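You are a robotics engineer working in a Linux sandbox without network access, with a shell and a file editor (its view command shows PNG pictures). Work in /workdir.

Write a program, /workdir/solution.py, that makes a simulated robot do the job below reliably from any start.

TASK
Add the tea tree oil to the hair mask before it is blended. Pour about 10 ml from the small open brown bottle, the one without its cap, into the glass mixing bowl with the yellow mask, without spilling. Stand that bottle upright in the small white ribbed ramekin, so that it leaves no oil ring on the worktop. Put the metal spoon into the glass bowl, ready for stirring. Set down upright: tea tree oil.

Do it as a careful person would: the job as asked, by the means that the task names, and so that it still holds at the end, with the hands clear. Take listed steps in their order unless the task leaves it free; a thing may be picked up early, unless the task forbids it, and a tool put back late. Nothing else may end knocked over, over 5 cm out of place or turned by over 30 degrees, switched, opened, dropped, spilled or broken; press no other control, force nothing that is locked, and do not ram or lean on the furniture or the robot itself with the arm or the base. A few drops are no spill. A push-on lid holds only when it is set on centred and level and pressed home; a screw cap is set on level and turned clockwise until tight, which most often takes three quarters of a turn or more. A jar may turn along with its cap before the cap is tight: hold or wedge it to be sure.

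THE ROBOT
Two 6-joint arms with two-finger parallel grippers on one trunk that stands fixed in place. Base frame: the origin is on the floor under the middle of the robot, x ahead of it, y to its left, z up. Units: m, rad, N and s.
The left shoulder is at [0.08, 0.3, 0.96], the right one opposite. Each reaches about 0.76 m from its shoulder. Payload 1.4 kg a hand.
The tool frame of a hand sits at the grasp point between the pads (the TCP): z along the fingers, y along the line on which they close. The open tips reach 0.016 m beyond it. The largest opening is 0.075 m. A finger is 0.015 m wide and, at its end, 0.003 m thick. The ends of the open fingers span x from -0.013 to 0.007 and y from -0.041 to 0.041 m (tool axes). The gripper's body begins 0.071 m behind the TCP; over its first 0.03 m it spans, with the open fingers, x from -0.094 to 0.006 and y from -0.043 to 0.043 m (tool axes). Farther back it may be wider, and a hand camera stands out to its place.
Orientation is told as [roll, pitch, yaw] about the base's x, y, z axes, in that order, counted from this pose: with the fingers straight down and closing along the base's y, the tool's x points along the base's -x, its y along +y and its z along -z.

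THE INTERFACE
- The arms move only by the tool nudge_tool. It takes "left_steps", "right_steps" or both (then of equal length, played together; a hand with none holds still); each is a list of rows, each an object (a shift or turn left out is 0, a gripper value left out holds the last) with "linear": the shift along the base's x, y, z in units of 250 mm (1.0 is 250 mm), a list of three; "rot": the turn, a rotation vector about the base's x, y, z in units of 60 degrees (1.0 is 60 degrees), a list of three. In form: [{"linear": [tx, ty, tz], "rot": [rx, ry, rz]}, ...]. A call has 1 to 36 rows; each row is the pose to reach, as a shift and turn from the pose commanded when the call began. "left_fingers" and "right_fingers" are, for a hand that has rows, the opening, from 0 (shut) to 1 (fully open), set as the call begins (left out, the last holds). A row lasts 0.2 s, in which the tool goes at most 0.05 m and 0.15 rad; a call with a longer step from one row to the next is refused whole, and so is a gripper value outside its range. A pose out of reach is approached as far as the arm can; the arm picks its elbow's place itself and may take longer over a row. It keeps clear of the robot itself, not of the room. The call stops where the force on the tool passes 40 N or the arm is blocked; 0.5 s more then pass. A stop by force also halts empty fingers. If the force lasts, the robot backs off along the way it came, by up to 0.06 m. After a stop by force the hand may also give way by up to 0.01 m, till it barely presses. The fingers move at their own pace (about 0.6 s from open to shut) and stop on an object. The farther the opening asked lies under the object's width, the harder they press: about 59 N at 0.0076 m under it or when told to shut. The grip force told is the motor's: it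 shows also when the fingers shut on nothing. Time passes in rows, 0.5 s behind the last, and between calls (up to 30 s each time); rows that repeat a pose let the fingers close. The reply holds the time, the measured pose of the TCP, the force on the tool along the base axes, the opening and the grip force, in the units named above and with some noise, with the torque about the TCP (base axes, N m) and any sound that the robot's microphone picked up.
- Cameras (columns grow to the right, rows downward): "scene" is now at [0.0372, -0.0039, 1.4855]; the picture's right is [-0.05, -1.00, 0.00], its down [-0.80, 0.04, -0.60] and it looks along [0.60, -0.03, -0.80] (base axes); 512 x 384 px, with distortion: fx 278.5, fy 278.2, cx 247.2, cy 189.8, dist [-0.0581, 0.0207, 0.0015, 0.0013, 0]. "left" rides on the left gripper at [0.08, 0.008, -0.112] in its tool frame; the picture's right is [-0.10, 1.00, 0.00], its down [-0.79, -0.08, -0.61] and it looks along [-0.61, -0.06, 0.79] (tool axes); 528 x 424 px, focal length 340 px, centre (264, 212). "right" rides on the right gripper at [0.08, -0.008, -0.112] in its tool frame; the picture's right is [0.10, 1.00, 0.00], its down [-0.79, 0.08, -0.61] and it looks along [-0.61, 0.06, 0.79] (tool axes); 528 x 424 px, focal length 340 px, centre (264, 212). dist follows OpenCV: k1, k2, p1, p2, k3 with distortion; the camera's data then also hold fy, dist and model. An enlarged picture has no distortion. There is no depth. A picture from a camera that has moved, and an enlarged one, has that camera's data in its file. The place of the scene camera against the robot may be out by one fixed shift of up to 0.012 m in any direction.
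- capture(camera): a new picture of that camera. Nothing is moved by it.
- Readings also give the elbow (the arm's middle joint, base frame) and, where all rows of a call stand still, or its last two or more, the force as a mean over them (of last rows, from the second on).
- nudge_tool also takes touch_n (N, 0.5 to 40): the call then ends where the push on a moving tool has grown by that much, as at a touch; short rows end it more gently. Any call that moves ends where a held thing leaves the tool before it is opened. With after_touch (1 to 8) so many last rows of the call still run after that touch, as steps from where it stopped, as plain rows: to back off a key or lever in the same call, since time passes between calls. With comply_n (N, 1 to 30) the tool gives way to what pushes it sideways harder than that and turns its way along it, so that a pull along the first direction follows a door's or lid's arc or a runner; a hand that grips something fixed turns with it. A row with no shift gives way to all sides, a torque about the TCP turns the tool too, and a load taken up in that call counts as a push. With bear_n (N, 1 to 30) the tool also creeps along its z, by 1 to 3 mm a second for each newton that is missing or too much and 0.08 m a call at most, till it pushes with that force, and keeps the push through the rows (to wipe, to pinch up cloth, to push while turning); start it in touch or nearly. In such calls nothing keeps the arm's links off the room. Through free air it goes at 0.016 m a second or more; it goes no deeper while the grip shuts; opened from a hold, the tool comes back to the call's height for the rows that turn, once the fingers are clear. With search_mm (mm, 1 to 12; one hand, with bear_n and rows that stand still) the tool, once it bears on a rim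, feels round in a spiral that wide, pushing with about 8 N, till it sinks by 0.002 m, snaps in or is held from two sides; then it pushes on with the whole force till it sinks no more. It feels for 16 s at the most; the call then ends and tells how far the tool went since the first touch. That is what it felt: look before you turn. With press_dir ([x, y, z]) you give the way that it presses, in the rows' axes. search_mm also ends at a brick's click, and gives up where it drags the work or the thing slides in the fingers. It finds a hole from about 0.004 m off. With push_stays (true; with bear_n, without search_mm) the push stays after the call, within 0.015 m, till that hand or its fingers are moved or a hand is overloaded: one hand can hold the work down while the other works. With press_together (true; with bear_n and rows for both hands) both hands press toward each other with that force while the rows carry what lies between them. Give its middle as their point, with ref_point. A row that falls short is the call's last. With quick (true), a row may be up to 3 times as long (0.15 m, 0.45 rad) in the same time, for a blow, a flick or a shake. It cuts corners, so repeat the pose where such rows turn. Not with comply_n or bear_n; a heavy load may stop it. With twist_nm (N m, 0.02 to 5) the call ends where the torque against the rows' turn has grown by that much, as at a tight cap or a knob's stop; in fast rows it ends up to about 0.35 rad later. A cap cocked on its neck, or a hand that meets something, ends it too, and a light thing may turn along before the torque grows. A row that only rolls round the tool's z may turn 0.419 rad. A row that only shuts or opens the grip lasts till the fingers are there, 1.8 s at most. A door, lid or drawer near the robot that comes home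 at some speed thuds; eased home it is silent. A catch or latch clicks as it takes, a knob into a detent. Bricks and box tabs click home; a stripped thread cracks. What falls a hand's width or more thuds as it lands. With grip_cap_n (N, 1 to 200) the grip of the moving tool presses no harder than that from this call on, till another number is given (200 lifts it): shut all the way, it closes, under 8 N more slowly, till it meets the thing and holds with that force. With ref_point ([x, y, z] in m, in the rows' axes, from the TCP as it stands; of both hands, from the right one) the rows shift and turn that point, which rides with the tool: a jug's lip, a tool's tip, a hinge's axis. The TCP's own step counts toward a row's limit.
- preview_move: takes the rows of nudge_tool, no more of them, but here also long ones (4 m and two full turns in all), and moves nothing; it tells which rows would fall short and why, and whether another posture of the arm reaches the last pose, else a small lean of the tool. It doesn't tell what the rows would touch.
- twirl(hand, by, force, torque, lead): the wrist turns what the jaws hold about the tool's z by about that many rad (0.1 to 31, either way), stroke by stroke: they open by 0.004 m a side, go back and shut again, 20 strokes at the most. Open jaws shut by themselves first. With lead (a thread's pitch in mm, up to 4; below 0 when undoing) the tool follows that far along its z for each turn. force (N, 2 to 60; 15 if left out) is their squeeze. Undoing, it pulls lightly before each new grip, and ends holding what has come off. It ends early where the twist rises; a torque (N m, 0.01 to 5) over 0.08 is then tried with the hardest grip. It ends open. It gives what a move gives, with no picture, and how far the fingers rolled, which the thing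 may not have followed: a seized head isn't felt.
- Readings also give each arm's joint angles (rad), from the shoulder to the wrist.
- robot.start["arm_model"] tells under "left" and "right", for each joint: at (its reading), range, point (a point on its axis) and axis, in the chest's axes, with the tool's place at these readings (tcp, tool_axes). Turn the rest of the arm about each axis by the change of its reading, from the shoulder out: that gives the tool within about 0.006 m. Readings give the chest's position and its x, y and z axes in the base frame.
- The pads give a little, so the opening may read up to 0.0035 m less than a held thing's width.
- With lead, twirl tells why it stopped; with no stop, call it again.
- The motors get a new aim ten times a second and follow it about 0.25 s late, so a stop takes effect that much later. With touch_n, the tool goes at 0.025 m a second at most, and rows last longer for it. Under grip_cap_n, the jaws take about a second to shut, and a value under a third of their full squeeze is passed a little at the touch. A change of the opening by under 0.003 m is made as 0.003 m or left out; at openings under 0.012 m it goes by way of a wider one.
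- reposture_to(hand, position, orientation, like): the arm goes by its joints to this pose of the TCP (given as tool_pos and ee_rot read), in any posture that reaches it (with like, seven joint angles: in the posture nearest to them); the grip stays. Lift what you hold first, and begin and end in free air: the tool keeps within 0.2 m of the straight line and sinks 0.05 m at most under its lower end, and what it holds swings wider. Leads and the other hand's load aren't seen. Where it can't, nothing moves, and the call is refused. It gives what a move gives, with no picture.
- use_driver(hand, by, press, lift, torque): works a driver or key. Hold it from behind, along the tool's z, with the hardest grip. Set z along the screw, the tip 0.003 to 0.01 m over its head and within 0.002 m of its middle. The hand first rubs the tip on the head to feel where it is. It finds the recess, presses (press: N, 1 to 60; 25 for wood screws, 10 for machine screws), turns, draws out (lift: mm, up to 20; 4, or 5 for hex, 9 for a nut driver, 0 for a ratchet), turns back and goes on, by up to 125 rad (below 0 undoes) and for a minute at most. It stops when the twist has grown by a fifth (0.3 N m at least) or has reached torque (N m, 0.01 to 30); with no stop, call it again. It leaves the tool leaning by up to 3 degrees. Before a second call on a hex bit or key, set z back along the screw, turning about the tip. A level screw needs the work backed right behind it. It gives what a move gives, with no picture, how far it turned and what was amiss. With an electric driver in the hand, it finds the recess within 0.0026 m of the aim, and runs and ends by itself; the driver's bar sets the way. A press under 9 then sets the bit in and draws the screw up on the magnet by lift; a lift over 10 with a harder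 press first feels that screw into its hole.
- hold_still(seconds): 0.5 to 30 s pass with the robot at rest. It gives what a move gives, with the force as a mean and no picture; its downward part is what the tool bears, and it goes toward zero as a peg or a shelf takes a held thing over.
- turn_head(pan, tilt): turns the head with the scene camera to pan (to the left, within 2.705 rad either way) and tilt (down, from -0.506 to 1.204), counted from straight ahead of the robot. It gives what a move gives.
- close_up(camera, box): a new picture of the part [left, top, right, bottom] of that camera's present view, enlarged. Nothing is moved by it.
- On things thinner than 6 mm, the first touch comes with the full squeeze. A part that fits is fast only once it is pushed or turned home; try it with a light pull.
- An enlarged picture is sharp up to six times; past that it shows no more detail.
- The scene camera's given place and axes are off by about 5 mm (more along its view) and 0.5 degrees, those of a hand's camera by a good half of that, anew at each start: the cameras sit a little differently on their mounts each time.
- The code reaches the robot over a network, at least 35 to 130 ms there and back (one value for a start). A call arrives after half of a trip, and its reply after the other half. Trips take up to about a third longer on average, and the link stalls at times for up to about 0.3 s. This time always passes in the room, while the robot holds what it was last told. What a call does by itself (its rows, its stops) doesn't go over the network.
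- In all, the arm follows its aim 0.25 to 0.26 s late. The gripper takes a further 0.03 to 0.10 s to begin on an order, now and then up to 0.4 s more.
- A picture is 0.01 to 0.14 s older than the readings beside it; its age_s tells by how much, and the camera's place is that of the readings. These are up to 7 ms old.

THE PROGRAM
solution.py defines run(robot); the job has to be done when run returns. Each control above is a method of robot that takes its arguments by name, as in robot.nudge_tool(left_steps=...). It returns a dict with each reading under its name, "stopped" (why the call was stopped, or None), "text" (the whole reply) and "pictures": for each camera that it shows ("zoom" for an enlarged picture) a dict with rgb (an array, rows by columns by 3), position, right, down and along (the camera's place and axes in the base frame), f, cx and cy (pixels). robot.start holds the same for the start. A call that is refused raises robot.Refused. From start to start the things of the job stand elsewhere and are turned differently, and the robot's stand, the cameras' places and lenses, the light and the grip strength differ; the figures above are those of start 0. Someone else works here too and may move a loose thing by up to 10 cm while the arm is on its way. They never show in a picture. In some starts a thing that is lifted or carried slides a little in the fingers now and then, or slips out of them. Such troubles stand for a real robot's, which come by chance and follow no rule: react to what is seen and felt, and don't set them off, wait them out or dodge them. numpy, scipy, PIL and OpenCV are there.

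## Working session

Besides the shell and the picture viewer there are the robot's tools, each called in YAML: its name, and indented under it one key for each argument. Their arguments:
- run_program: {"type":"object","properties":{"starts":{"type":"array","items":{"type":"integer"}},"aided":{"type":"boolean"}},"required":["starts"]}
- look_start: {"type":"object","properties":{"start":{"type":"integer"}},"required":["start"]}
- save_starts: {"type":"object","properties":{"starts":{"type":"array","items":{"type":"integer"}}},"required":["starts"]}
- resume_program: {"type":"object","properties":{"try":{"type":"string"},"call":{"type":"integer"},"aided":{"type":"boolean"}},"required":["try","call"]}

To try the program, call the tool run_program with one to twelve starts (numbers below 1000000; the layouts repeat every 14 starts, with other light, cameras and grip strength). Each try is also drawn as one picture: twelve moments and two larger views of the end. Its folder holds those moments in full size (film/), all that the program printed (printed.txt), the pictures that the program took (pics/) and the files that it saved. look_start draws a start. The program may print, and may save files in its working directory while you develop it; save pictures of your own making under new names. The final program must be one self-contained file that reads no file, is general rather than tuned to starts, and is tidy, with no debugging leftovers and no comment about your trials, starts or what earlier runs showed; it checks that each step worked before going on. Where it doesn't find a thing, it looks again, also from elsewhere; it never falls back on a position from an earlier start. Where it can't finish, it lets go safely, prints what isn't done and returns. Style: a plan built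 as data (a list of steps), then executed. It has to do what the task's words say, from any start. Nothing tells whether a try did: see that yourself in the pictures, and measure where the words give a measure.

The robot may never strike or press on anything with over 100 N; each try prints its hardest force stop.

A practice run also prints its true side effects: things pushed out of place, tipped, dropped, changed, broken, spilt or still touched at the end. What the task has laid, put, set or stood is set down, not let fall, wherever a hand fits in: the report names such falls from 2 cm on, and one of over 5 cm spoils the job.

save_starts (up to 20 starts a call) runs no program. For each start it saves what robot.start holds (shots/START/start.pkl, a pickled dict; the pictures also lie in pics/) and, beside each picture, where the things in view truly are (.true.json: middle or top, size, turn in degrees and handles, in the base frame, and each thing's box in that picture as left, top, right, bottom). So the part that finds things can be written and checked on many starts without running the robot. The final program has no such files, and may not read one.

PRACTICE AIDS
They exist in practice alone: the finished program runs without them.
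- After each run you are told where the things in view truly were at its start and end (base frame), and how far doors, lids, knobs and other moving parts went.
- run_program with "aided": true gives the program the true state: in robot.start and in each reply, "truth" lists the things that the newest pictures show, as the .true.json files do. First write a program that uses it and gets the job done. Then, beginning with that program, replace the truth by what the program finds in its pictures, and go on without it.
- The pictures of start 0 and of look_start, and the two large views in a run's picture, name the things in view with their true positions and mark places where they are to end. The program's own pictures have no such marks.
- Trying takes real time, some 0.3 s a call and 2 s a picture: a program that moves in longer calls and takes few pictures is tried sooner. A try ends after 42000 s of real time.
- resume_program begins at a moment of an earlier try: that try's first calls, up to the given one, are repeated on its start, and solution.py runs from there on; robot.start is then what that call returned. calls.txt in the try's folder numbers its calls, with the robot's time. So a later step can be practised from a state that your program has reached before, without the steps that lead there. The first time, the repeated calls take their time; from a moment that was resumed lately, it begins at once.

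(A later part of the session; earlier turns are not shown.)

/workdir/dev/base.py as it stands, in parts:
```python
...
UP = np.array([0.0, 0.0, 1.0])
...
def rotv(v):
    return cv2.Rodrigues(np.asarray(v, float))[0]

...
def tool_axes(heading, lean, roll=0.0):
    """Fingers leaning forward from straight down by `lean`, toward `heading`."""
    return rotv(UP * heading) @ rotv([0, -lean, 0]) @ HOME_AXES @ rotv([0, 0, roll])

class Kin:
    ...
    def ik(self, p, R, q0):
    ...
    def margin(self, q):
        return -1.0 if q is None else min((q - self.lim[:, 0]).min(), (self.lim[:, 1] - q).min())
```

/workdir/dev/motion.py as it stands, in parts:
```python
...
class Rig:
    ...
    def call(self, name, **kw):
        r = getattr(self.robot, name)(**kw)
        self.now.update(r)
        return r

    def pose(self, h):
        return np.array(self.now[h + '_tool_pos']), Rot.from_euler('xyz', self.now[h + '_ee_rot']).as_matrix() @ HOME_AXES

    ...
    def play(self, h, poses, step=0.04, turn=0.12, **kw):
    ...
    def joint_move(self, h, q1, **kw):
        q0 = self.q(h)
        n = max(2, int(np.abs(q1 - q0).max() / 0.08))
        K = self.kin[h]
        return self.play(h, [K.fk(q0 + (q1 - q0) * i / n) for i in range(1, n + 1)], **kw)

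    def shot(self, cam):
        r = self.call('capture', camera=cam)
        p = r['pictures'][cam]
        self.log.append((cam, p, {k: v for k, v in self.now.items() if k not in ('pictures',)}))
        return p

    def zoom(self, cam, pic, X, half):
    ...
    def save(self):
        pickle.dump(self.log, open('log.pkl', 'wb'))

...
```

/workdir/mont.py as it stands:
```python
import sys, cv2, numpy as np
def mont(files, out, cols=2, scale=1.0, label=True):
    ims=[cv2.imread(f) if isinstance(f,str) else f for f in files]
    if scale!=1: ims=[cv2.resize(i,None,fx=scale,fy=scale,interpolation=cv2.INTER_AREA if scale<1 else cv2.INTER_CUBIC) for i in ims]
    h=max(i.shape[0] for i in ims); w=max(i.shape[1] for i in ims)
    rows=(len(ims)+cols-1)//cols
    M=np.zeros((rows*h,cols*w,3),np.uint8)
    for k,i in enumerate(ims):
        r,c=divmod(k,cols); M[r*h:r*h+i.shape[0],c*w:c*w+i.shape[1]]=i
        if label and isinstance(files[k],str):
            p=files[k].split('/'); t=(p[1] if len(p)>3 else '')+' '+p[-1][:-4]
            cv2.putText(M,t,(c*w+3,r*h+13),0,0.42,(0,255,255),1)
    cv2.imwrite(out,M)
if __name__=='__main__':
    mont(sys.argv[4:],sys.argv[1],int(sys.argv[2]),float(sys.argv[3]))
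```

View /workdir/tmp/a.png

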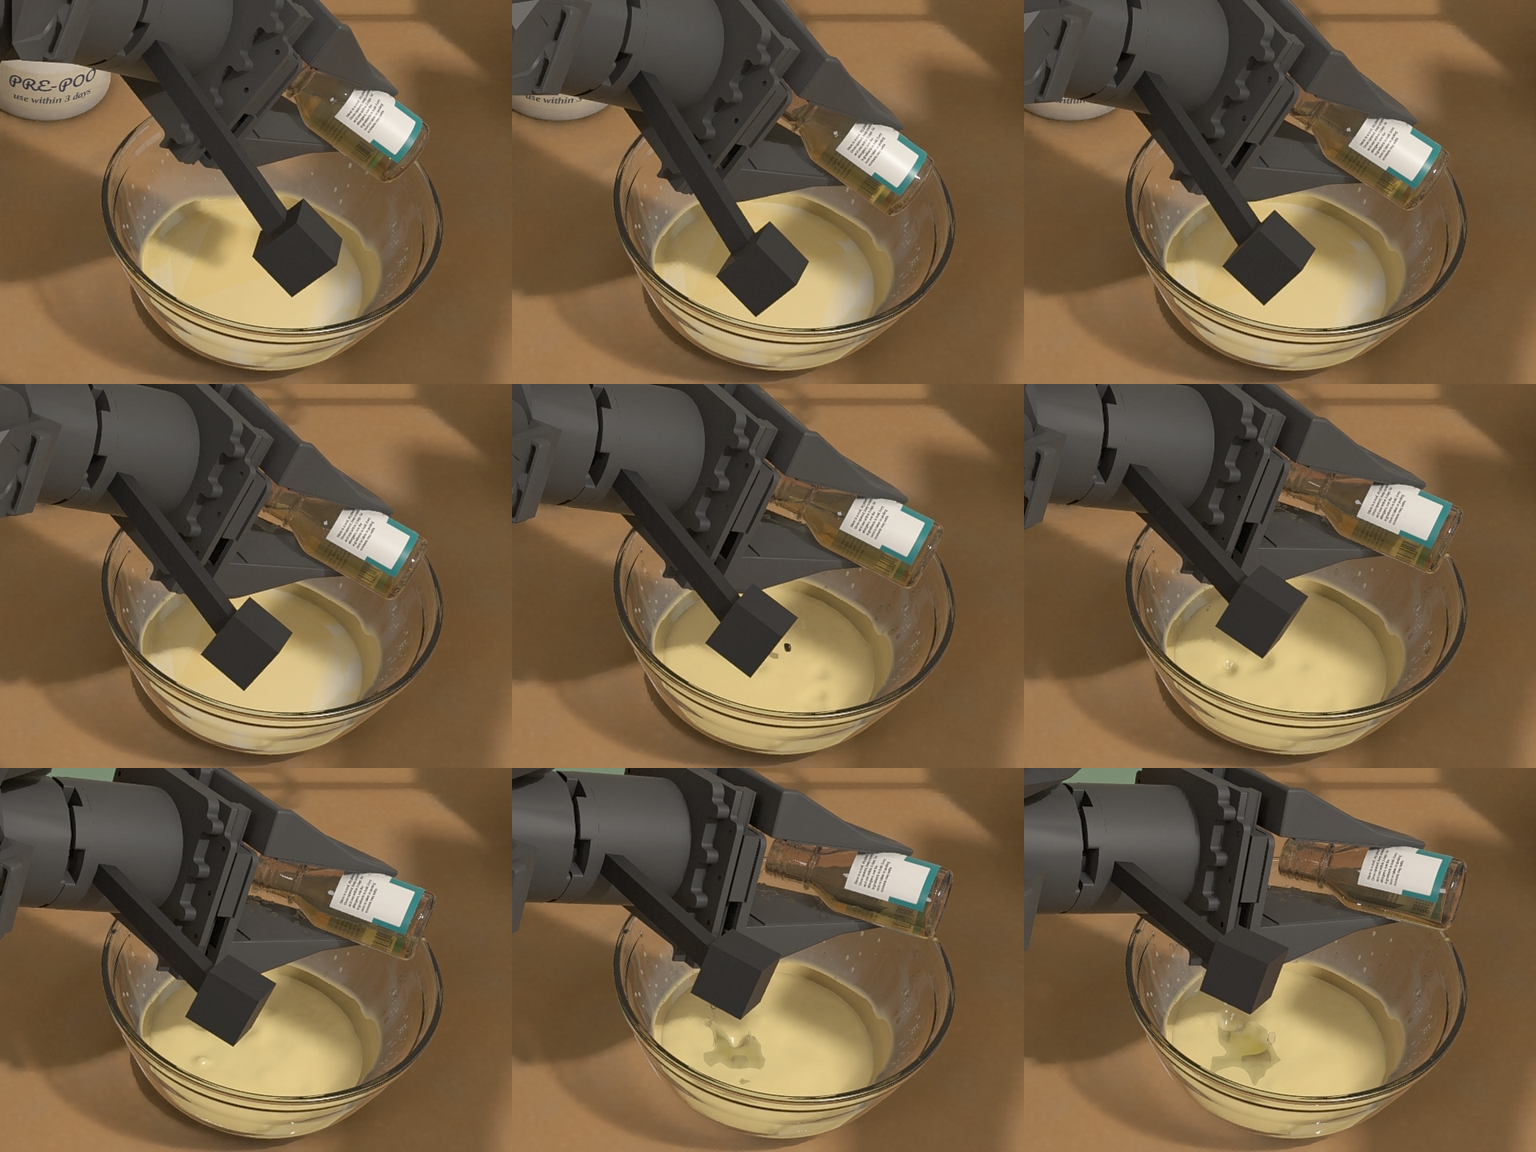

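View /workdir/tmp/b.png

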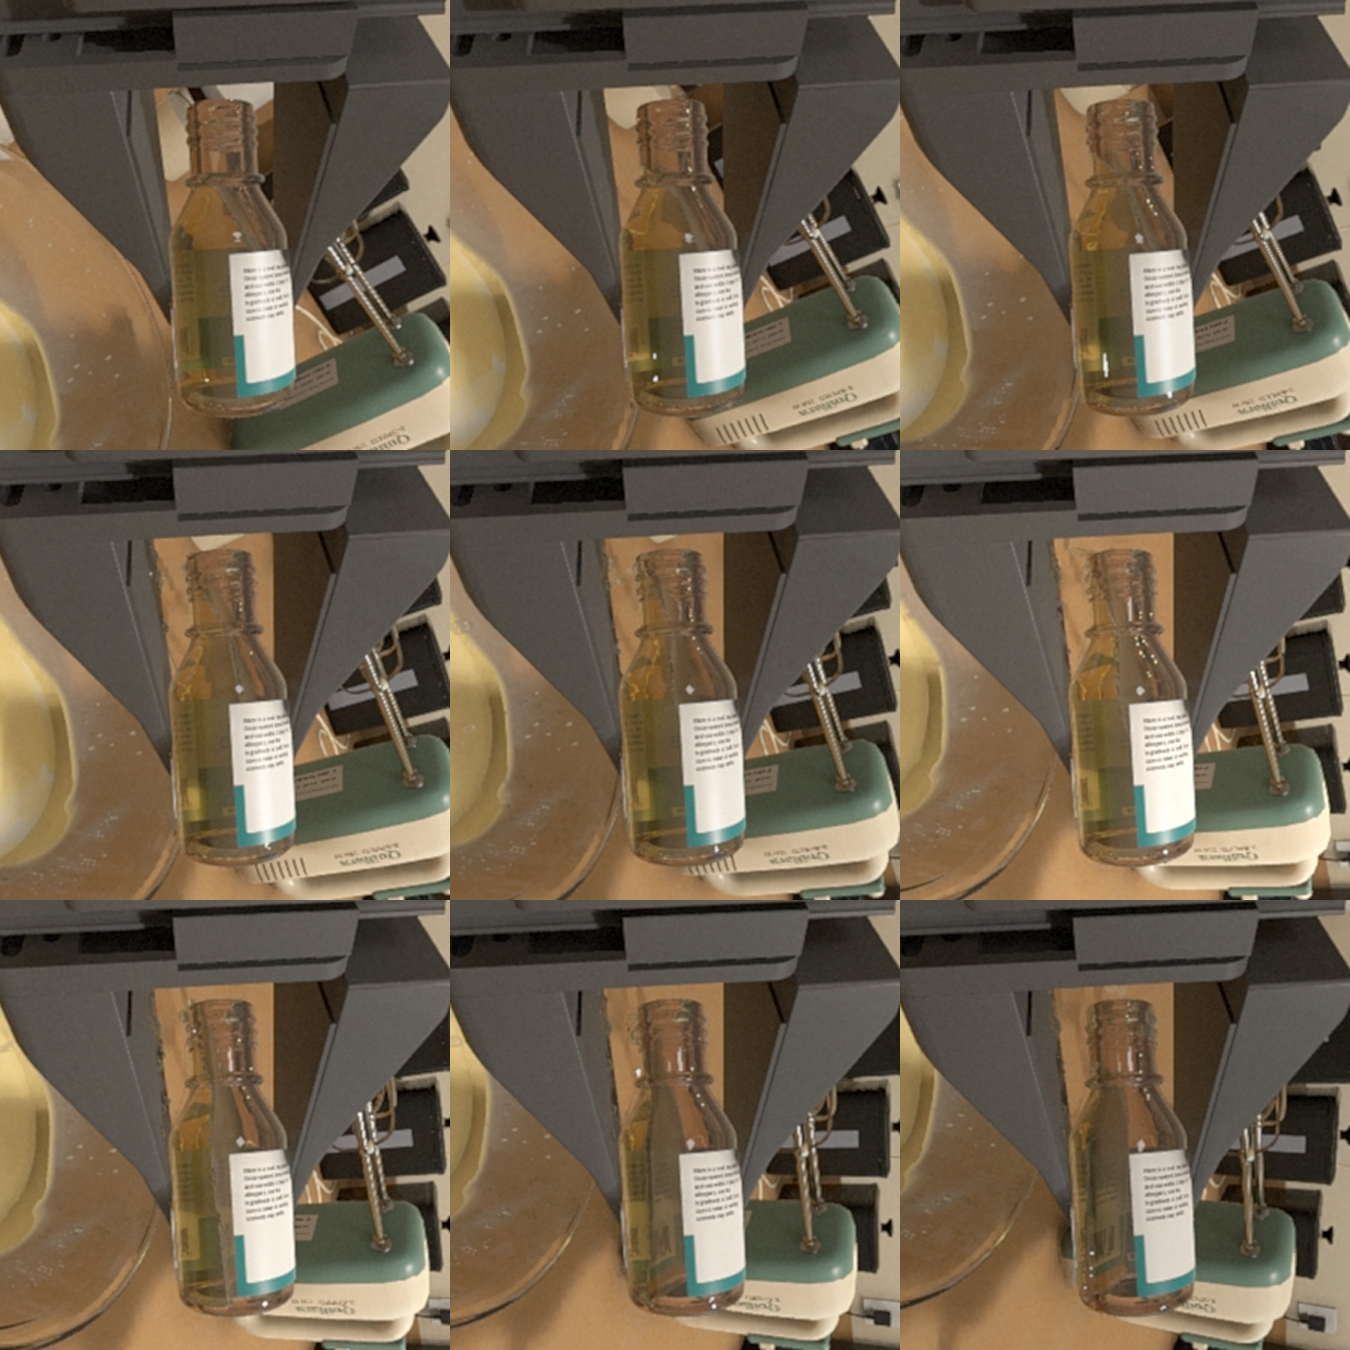

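```bash
cd /workdir; cat > dev/t6.py <<'EOF'
import sys; sys.path.insert(0,'dev'); sys.path.insert(0,'.')
from motion import *
from mont import mont
L=pickle.load(open('runs/005_start0/log.pkl','rb'))
g=lambda im:(255*(im/255.)**0.75).astype(np.uint8)
ims=[g(p['rgb'][::-1,::-1,::-1]) for cam,p,r in L if cam=='right']
z=[g(p['rgb'][::-1,::-1,::-1]) for cam,p,r in L if cam=='left_zoom']
s=[g(p['rgb'][:,:,::-1]) for cam,p,r in L if cam=='scene_zoom']
mont([ims[7],ims[10],s[-1]]+z+[ims[-1]],'tmp/c.png',3,1)
EOF
python3 dev/t6.py
```

```text
(no output)
```

View /workdir/tmp/c.png

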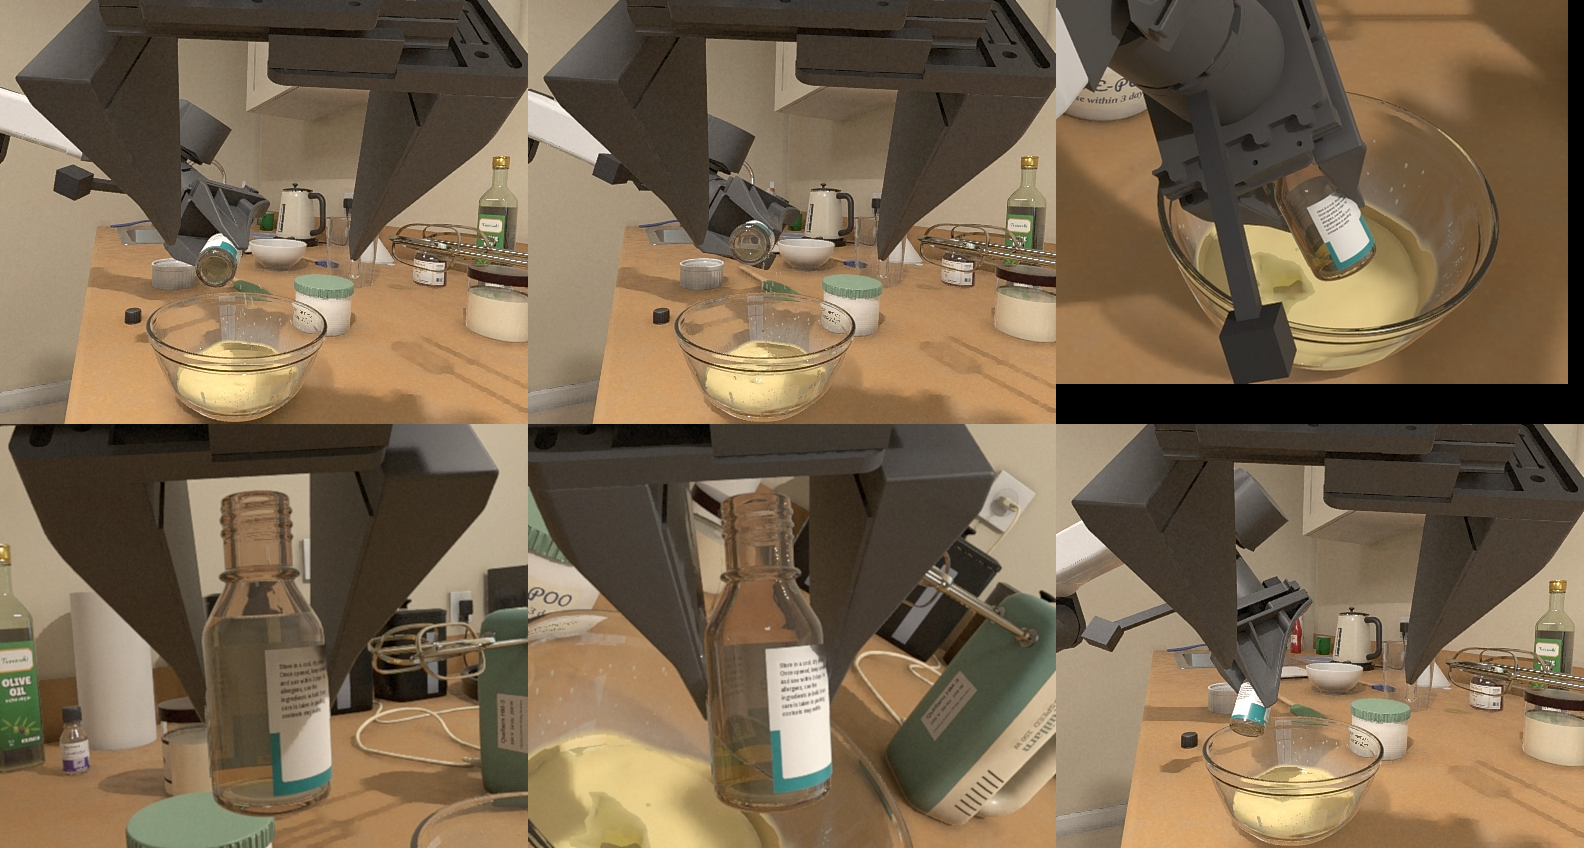

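```bash
cd /workdir; cat > dev/t7.py <<'EOF'
import pickle,sys,json
sys.path.insert(0,'dev')
from base import *
np.set_printoptions(precision=2,suppress=True,linewidth=150)
d=pickle.load(open('shots/0/start.pkl','rb'))
K=Kin(d['arm_model']['left'],np.array(d['chest position']))
def best(p,R):
    m=-1
    for q0 in ([0,.8,1.2,0.5,1.0,-1.5],[0,.8,1.2,0.5,2.1,1.5],[0,.8,1.2,0.5,1.0,1.5],[0,.8,1.2,0.5,2.1,-1.5]):
        q=K.ik(p,R,q0); m=max(m,K.margin(q))
        if m>0:break
    return m
for r in (0.45,0.5,0.55,0.58,0.61,0.64,0.67):
    p=np.array([0.06+r,0.3,0.935])
    for th in (-20,-30,-40,-50):
        ok=[(h,round(float(m),2)) for h in range(0,181,10) for m in [best(p,tool_axes(np.radians(h),np.radians(th)))] if m>0.03]
        print(r,th,ok)
EOF
python3 dev/t7.py
```

```text
0.45 -20 [(90, 0.08), (100, 0.23), (110, 0.35), (120, 0.16)]
0.45 -30 [(90, 0.04), (100, 0.24), (110, 0.4), (120, 0.19)]
0.45 -40 [(100, 0.24), (110, 0.45), (120, 0.21)]
0.45 -50 [(100, 0.22), (110, 0.5), (120, 0.22)]
0.5 -20 [(110, 0.19), (120, 0.13)]
0.5 -30 [(110, 0.29), (120, 0.16)]
0.5 -40 [(100, 0.04), (110, 0.37), (120, 0.17)]
0.5 -50 [(110, 0.44), (120, 0.16)]
0.55 -20 []
0.55 -30 [(120, 0.13)]
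0.55 -40 [(110, 0.06), (120, 0.14)]
0.55 -50 [(110, 0.23), (120, 0.12)]
0.58 -20 []
0.58 -30 []
0.58 -40 [(120, 0.12)]
0.58 -50 [(120, 0.09)]
0.61 -20 []
0.61 -30 []
0.61 -40 []
0.61 -50 []
0.64 -20 []
0.64 -30 []
0.64 -40 []
0.64 -50 []
0.67 -20 []
0.67 -30 []
0.67 -40 []
0.67 -50 []
```

```bash
cd /workdir; cat > dev/t8.py <<'EOF'
import sys; sys.path.insert(0,'dev'); sys.path.insert(0,'.')
from motion import *
L=pickle.load(open('runs/005_start0/log.pkl','rb'))
cam,p,r=[x for x in L if x[0]=='left_zoom'][0]
print({k:v for k,v in p.items() if k!='rgb'})
im=cv2.resize(p['rgb'][::-1,::-1,::-1][50:400,170:370].copy(),None,fx=3.5,fy=3.5,interpolation=cv2.INTER_CUBIC)
im=(255*(im/255.)**0.7).astype(np.uint8)
for y in range(0,im.shape[0],50):
    cv2.line(im,(0,y),(12,y),(0,255,255)); cv2.putText(im,str(y),(14,y+4),0,0.4,(0,255,255))
cv2.imwrite('tmp/a.png',im)
EOF
python3 dev/t8.py
```

```text
{'position': array([0.4234, 0.1001, 1.0936]), 'right': array([0.544 , 0.8354, 0.0784]), 'down': array([-0.0662, -0.0504,  0.9966]), 'along': array([ 0.8364, -0.5473,  0.0279]), 'f': 523.0, 'cx': 261.7, 'cy': 194.3, 'age_s': 0.034}
```

View /workdir/tmp/a.png

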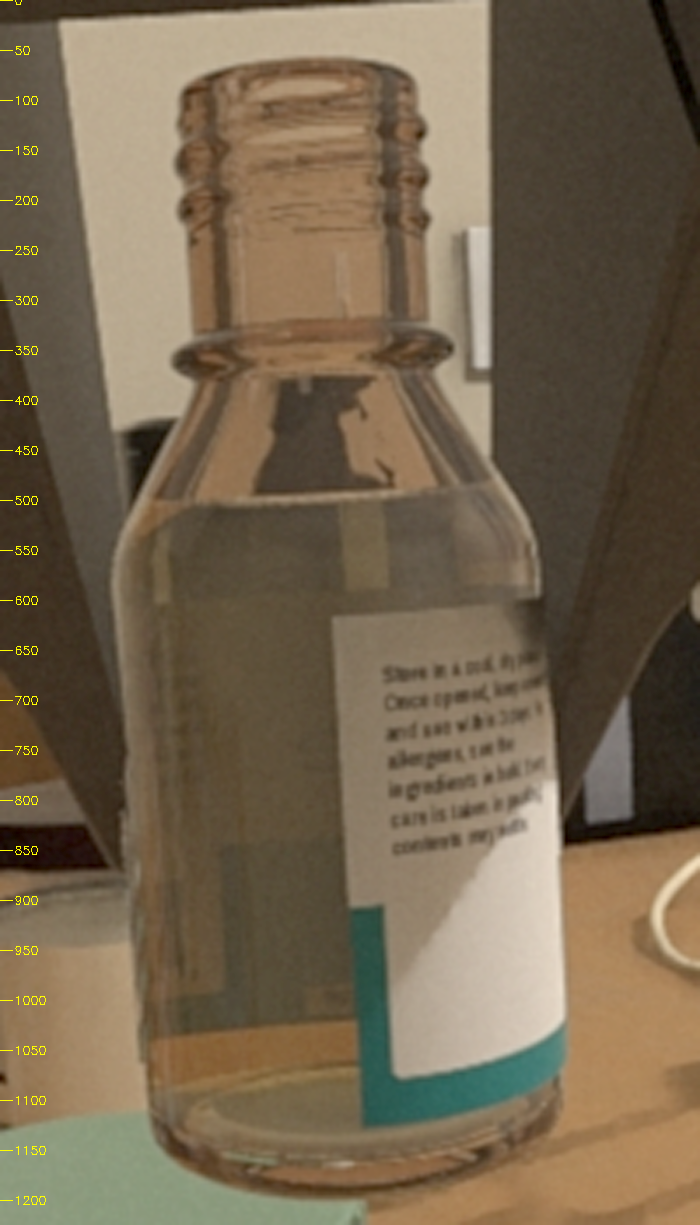

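```bash
cd /workdir; python3 -c "
import pickle
for i in range(14):
    d=pickle.load(open(f'shots/{i}/start.pkl','rb'))
    print(i,d['left_tool_pos'],d['left_ee_rot'],d['right_tool_pos'],d['right_ee_rot'],d['right_joint angles'])
"
cat > solution.py <<'EOF'
import sys
sys.path.insert(0, '/workdir/dev')
from motion import *
np.set_printoptions(precision=4,suppress=True,linewidth=150)

def run(robot):
    g = Rig(robot)
    for h, s in (('left', 1), ('right', -1)):
        p, R = g.pose(h)
        K = g.kin[h]
        if p[2] < 1.0:
            g.play(h, [(np.array([p[0], p[1], 0.97]), R), (np.array([p[0], p[1], 1.06]), rotv([0,-0.4,0])@R)])
        g.joint_move(h, K.ik(np.array([0.26, s*0.60, 1.13]), tool_axes(s*0.98, 0.7), K.at))
    g.call('turn_head', pan=0.0, tilt=0.88)
    p = g.shot('scene')
    T = {t['name']: t for t in robot.start['truth']}
    T.update({t['name']: t for t in g.now['truth']})
    rng = np.random.default_rng()
    for y in (0.24, -0.02, -0.3):
        g.zoom('scene', p, [0.55, y, 0.92], 0.24)
    for n, half in (('tea tree oil bottle', .07), ('glass mixing bowl', .14), ('ramekin', .1), ('spoon', .16)):
        g.zoom('scene', p, np.array(T[n]['centre']) + rng.normal(0, .004, 3), half)
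    pickle.dump(T, open('truth.pkl', 'wb'))
    K = g.kin['left']
    b = np.array(T['tea tree oil bottle']['centre']); b[2] = 0.9
    hb = np.arctan2(b[1] - .3, b[0] - .06)
    obs = [(np.array(T[n]['centre'][:2]), r) for n, r in (('glass mixing bowl', .085), ('ramekin', .045), ('lid', .012)) if n in T]
    best = None
    for dh in np.radians(np.arange(-40, 41, 5)):
        d = np.array([np.cos(hb + dh), np.sin(hb + dh)])
        n = np.array([-d[1], d[0]])
        pts = [b[:2] - d * s for s in (0.14, 0.16, 0.19)] + [b[:2] - d * 0.08 + n * s for s in (-.04, .04)]
        c = min(np.linalg.norm(x - o) - r for x in pts for o, r in obs)
        sc = min(c, 0.05) - 0.01 * abs(dh)
        if best is None or sc > best[0]: best = (sc, hb + dh)
    hd = best[1]
    d = np.array([np.cos(hd), np.sin(hd), 0])
    g.joint_move('left', K.ik(b - 0.07 * d + UP * 0.2, tool_axes(hd, 0.7), K.at), left_fingers=1)
    for back, up, lean in ((0.07, 0.13, 0.7), (0.045, 0.09, 0.95)):
        g.play('left', [(b - back * d + UP * up, tool_axes(hd, lean))], step=0.025)
        p = g.shot('left')
    g.zoom('left', p, b + UP * 0.06, 0.085)
    g.play('left', [(b - 0.045 * d + UP * 0.2, tool_axes(hd, 0.7))])
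    c = np.array(T['ramekin']['centre']); c[2] = 0.9
    hd = np.arctan2(c[1] - .3, c[0] - .06); d = np.array([np.cos(hd), np.sin(hd), 0])
    g.joint_move('left', K.ik(c - 0.03 * d + UP * 0.2, tool_axes(hd, 0.7), K.at))
    g.play('left', [(c - 0.03 * d + UP * 0.15, tool_axes(hd, 0.7))])
    g.shot('left')
    g.play('left', [(c - 0.03 * d + UP * 0.2, tool_axes(hd, 0.7))])
    K = g.kin['right']
    c = np.array(T['spoon']['centre']); c[2] = 0.9
    hd = np.arctan2(c[1] + .3, c[0] - .06); d = np.array([np.cos(hd), np.sin(hd), 0])
    q = K.ik(c - 0.06 * d + UP * 0.14, tool_axes(hd, 0.3), K.at)
    if K.margin(q) > 0:
        g.joint_move('right', q)
        g.shot('right')
    else: print('no spoon view', q)
    g.save()
EOF
```

```text
0 [0.3073, 0.2999, 0.8839] [0.003, -0.005, -0.009] [0.3065, -0.3019, 0.8845] [-0.003, -0.005, 0.002] [-0.005, 0.138, 0.0, 2.065, 0.934, 1.574, -0.005]
1 [0.3057, 0.3019, 0.8843] [0.004, -0.002, -0.002] [0.3065, -0.3024, 0.8843] [-0.007, -0.003, 0.002] [-0.005, 0.138, 0.0, 2.066, 0.934, 1.578, -0.005]
2 [0.3981, 0.301, 0.8848] [0.005, -0.005, -0.005] [0.3969, -0.2992, 0.8841] [0.005, 0.002, 0.005] [0.0, 0.468, 0.0, 1.628, 1.045, 1.566, -0.005]
3 [0.2932, 0.378, 0.8853] [0.007, -0.005, -0.011] [0.3064, -0.3022, 0.8845] [-0.005, -0.004, 0.002] [-0.005, 0.138, 0.0, 2.065, 0.934, 1.576, -0.005]
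4 [0.3073, 0.3008, 0.8851] [0.005, -0.007, -0.005] [0.3058, -0.3022, 0.8844] [-0.005, 0.0, 0.002] [-0.003, 0.14, 0.0, 2.066, 0.935, 1.576, -0.007]
5 [0.3057, 0.3005, 1.0334] [0.014, -0.004, -0.009] [0.2362, -0.4608, 1.0344] [0.001, 0.005, -0.002] [-0.63, 0.026, 0.0, 1.585, 1.538, 1.573, -0.628]
6 [0.3072, 0.3032, 0.8852] [0.009, -0.009, 0.002] [0.3066, -0.3021, 0.8843] [-0.005, -0.004, 0.002] [-0.003, 0.14, 0.0, 2.065, 0.934, 1.576, -0.005]
7 [0.3056, 0.3013, 1.033] [0.007, -0.002, -0.007] [0.2359, -0.4634, 1.0344] [-0.01, 0.005, -0.005] [-0.632, 0.024, 0.0, 1.585, 1.531, 1.583, -0.627]
8 [0.3064, 0.2993, 1.0324] [0.009, -0.003, -0.012] [0.2374, -0.4612, 1.034] [0.002, -0.006, -0.009] [-0.632, 0.024, 0.0, 1.585, 1.529, 1.567, -0.623]
9 [0.3971, 0.2976, 0.8857] [-0.005, -0.002, -0.009] [0.3979, -0.3027, 0.8845] [-0.007, -0.004, 0.0] [-0.003, 0.466, 0.0, 1.63, 1.04, 1.578, -0.005]
10 [0.3055, 0.3008, 0.887] [-0.003, -0.002, 0.0] [0.3061, -0.2999, 0.8844] [-0.007, -0.003, 0.009] [0.005, 0.14, 0.0, 2.065, 0.934, 1.578, -0.005]
11 [0.3057, 0.3009, 1.033] [0.007, -0.002, -0.007] [0.2385, -0.4614, 1.0342] [0.0, -0.009, -0.004] [-0.632, 0.024, 0.0, 1.583, 1.527, 1.566, -0.628]
12 [0.3066, 0.2998, 1.0331] [0.007, -0.005, -0.009] [0.2376, -0.4604, 1.0336] [0.005, -0.004, -0.004] [-0.632, 0.026, 0.0, 1.585, 1.531, 1.564, -0.628]
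13 [0.397, 0.3022, 0.8868] [0.005, 0.0, 0.0] [0.3986, -0.3008, 0.8856] [0.009, -0.009, 0.0] [-0.005, 0.464, 0.0, 1.627, 1.042, 1.562, -0.005]
```

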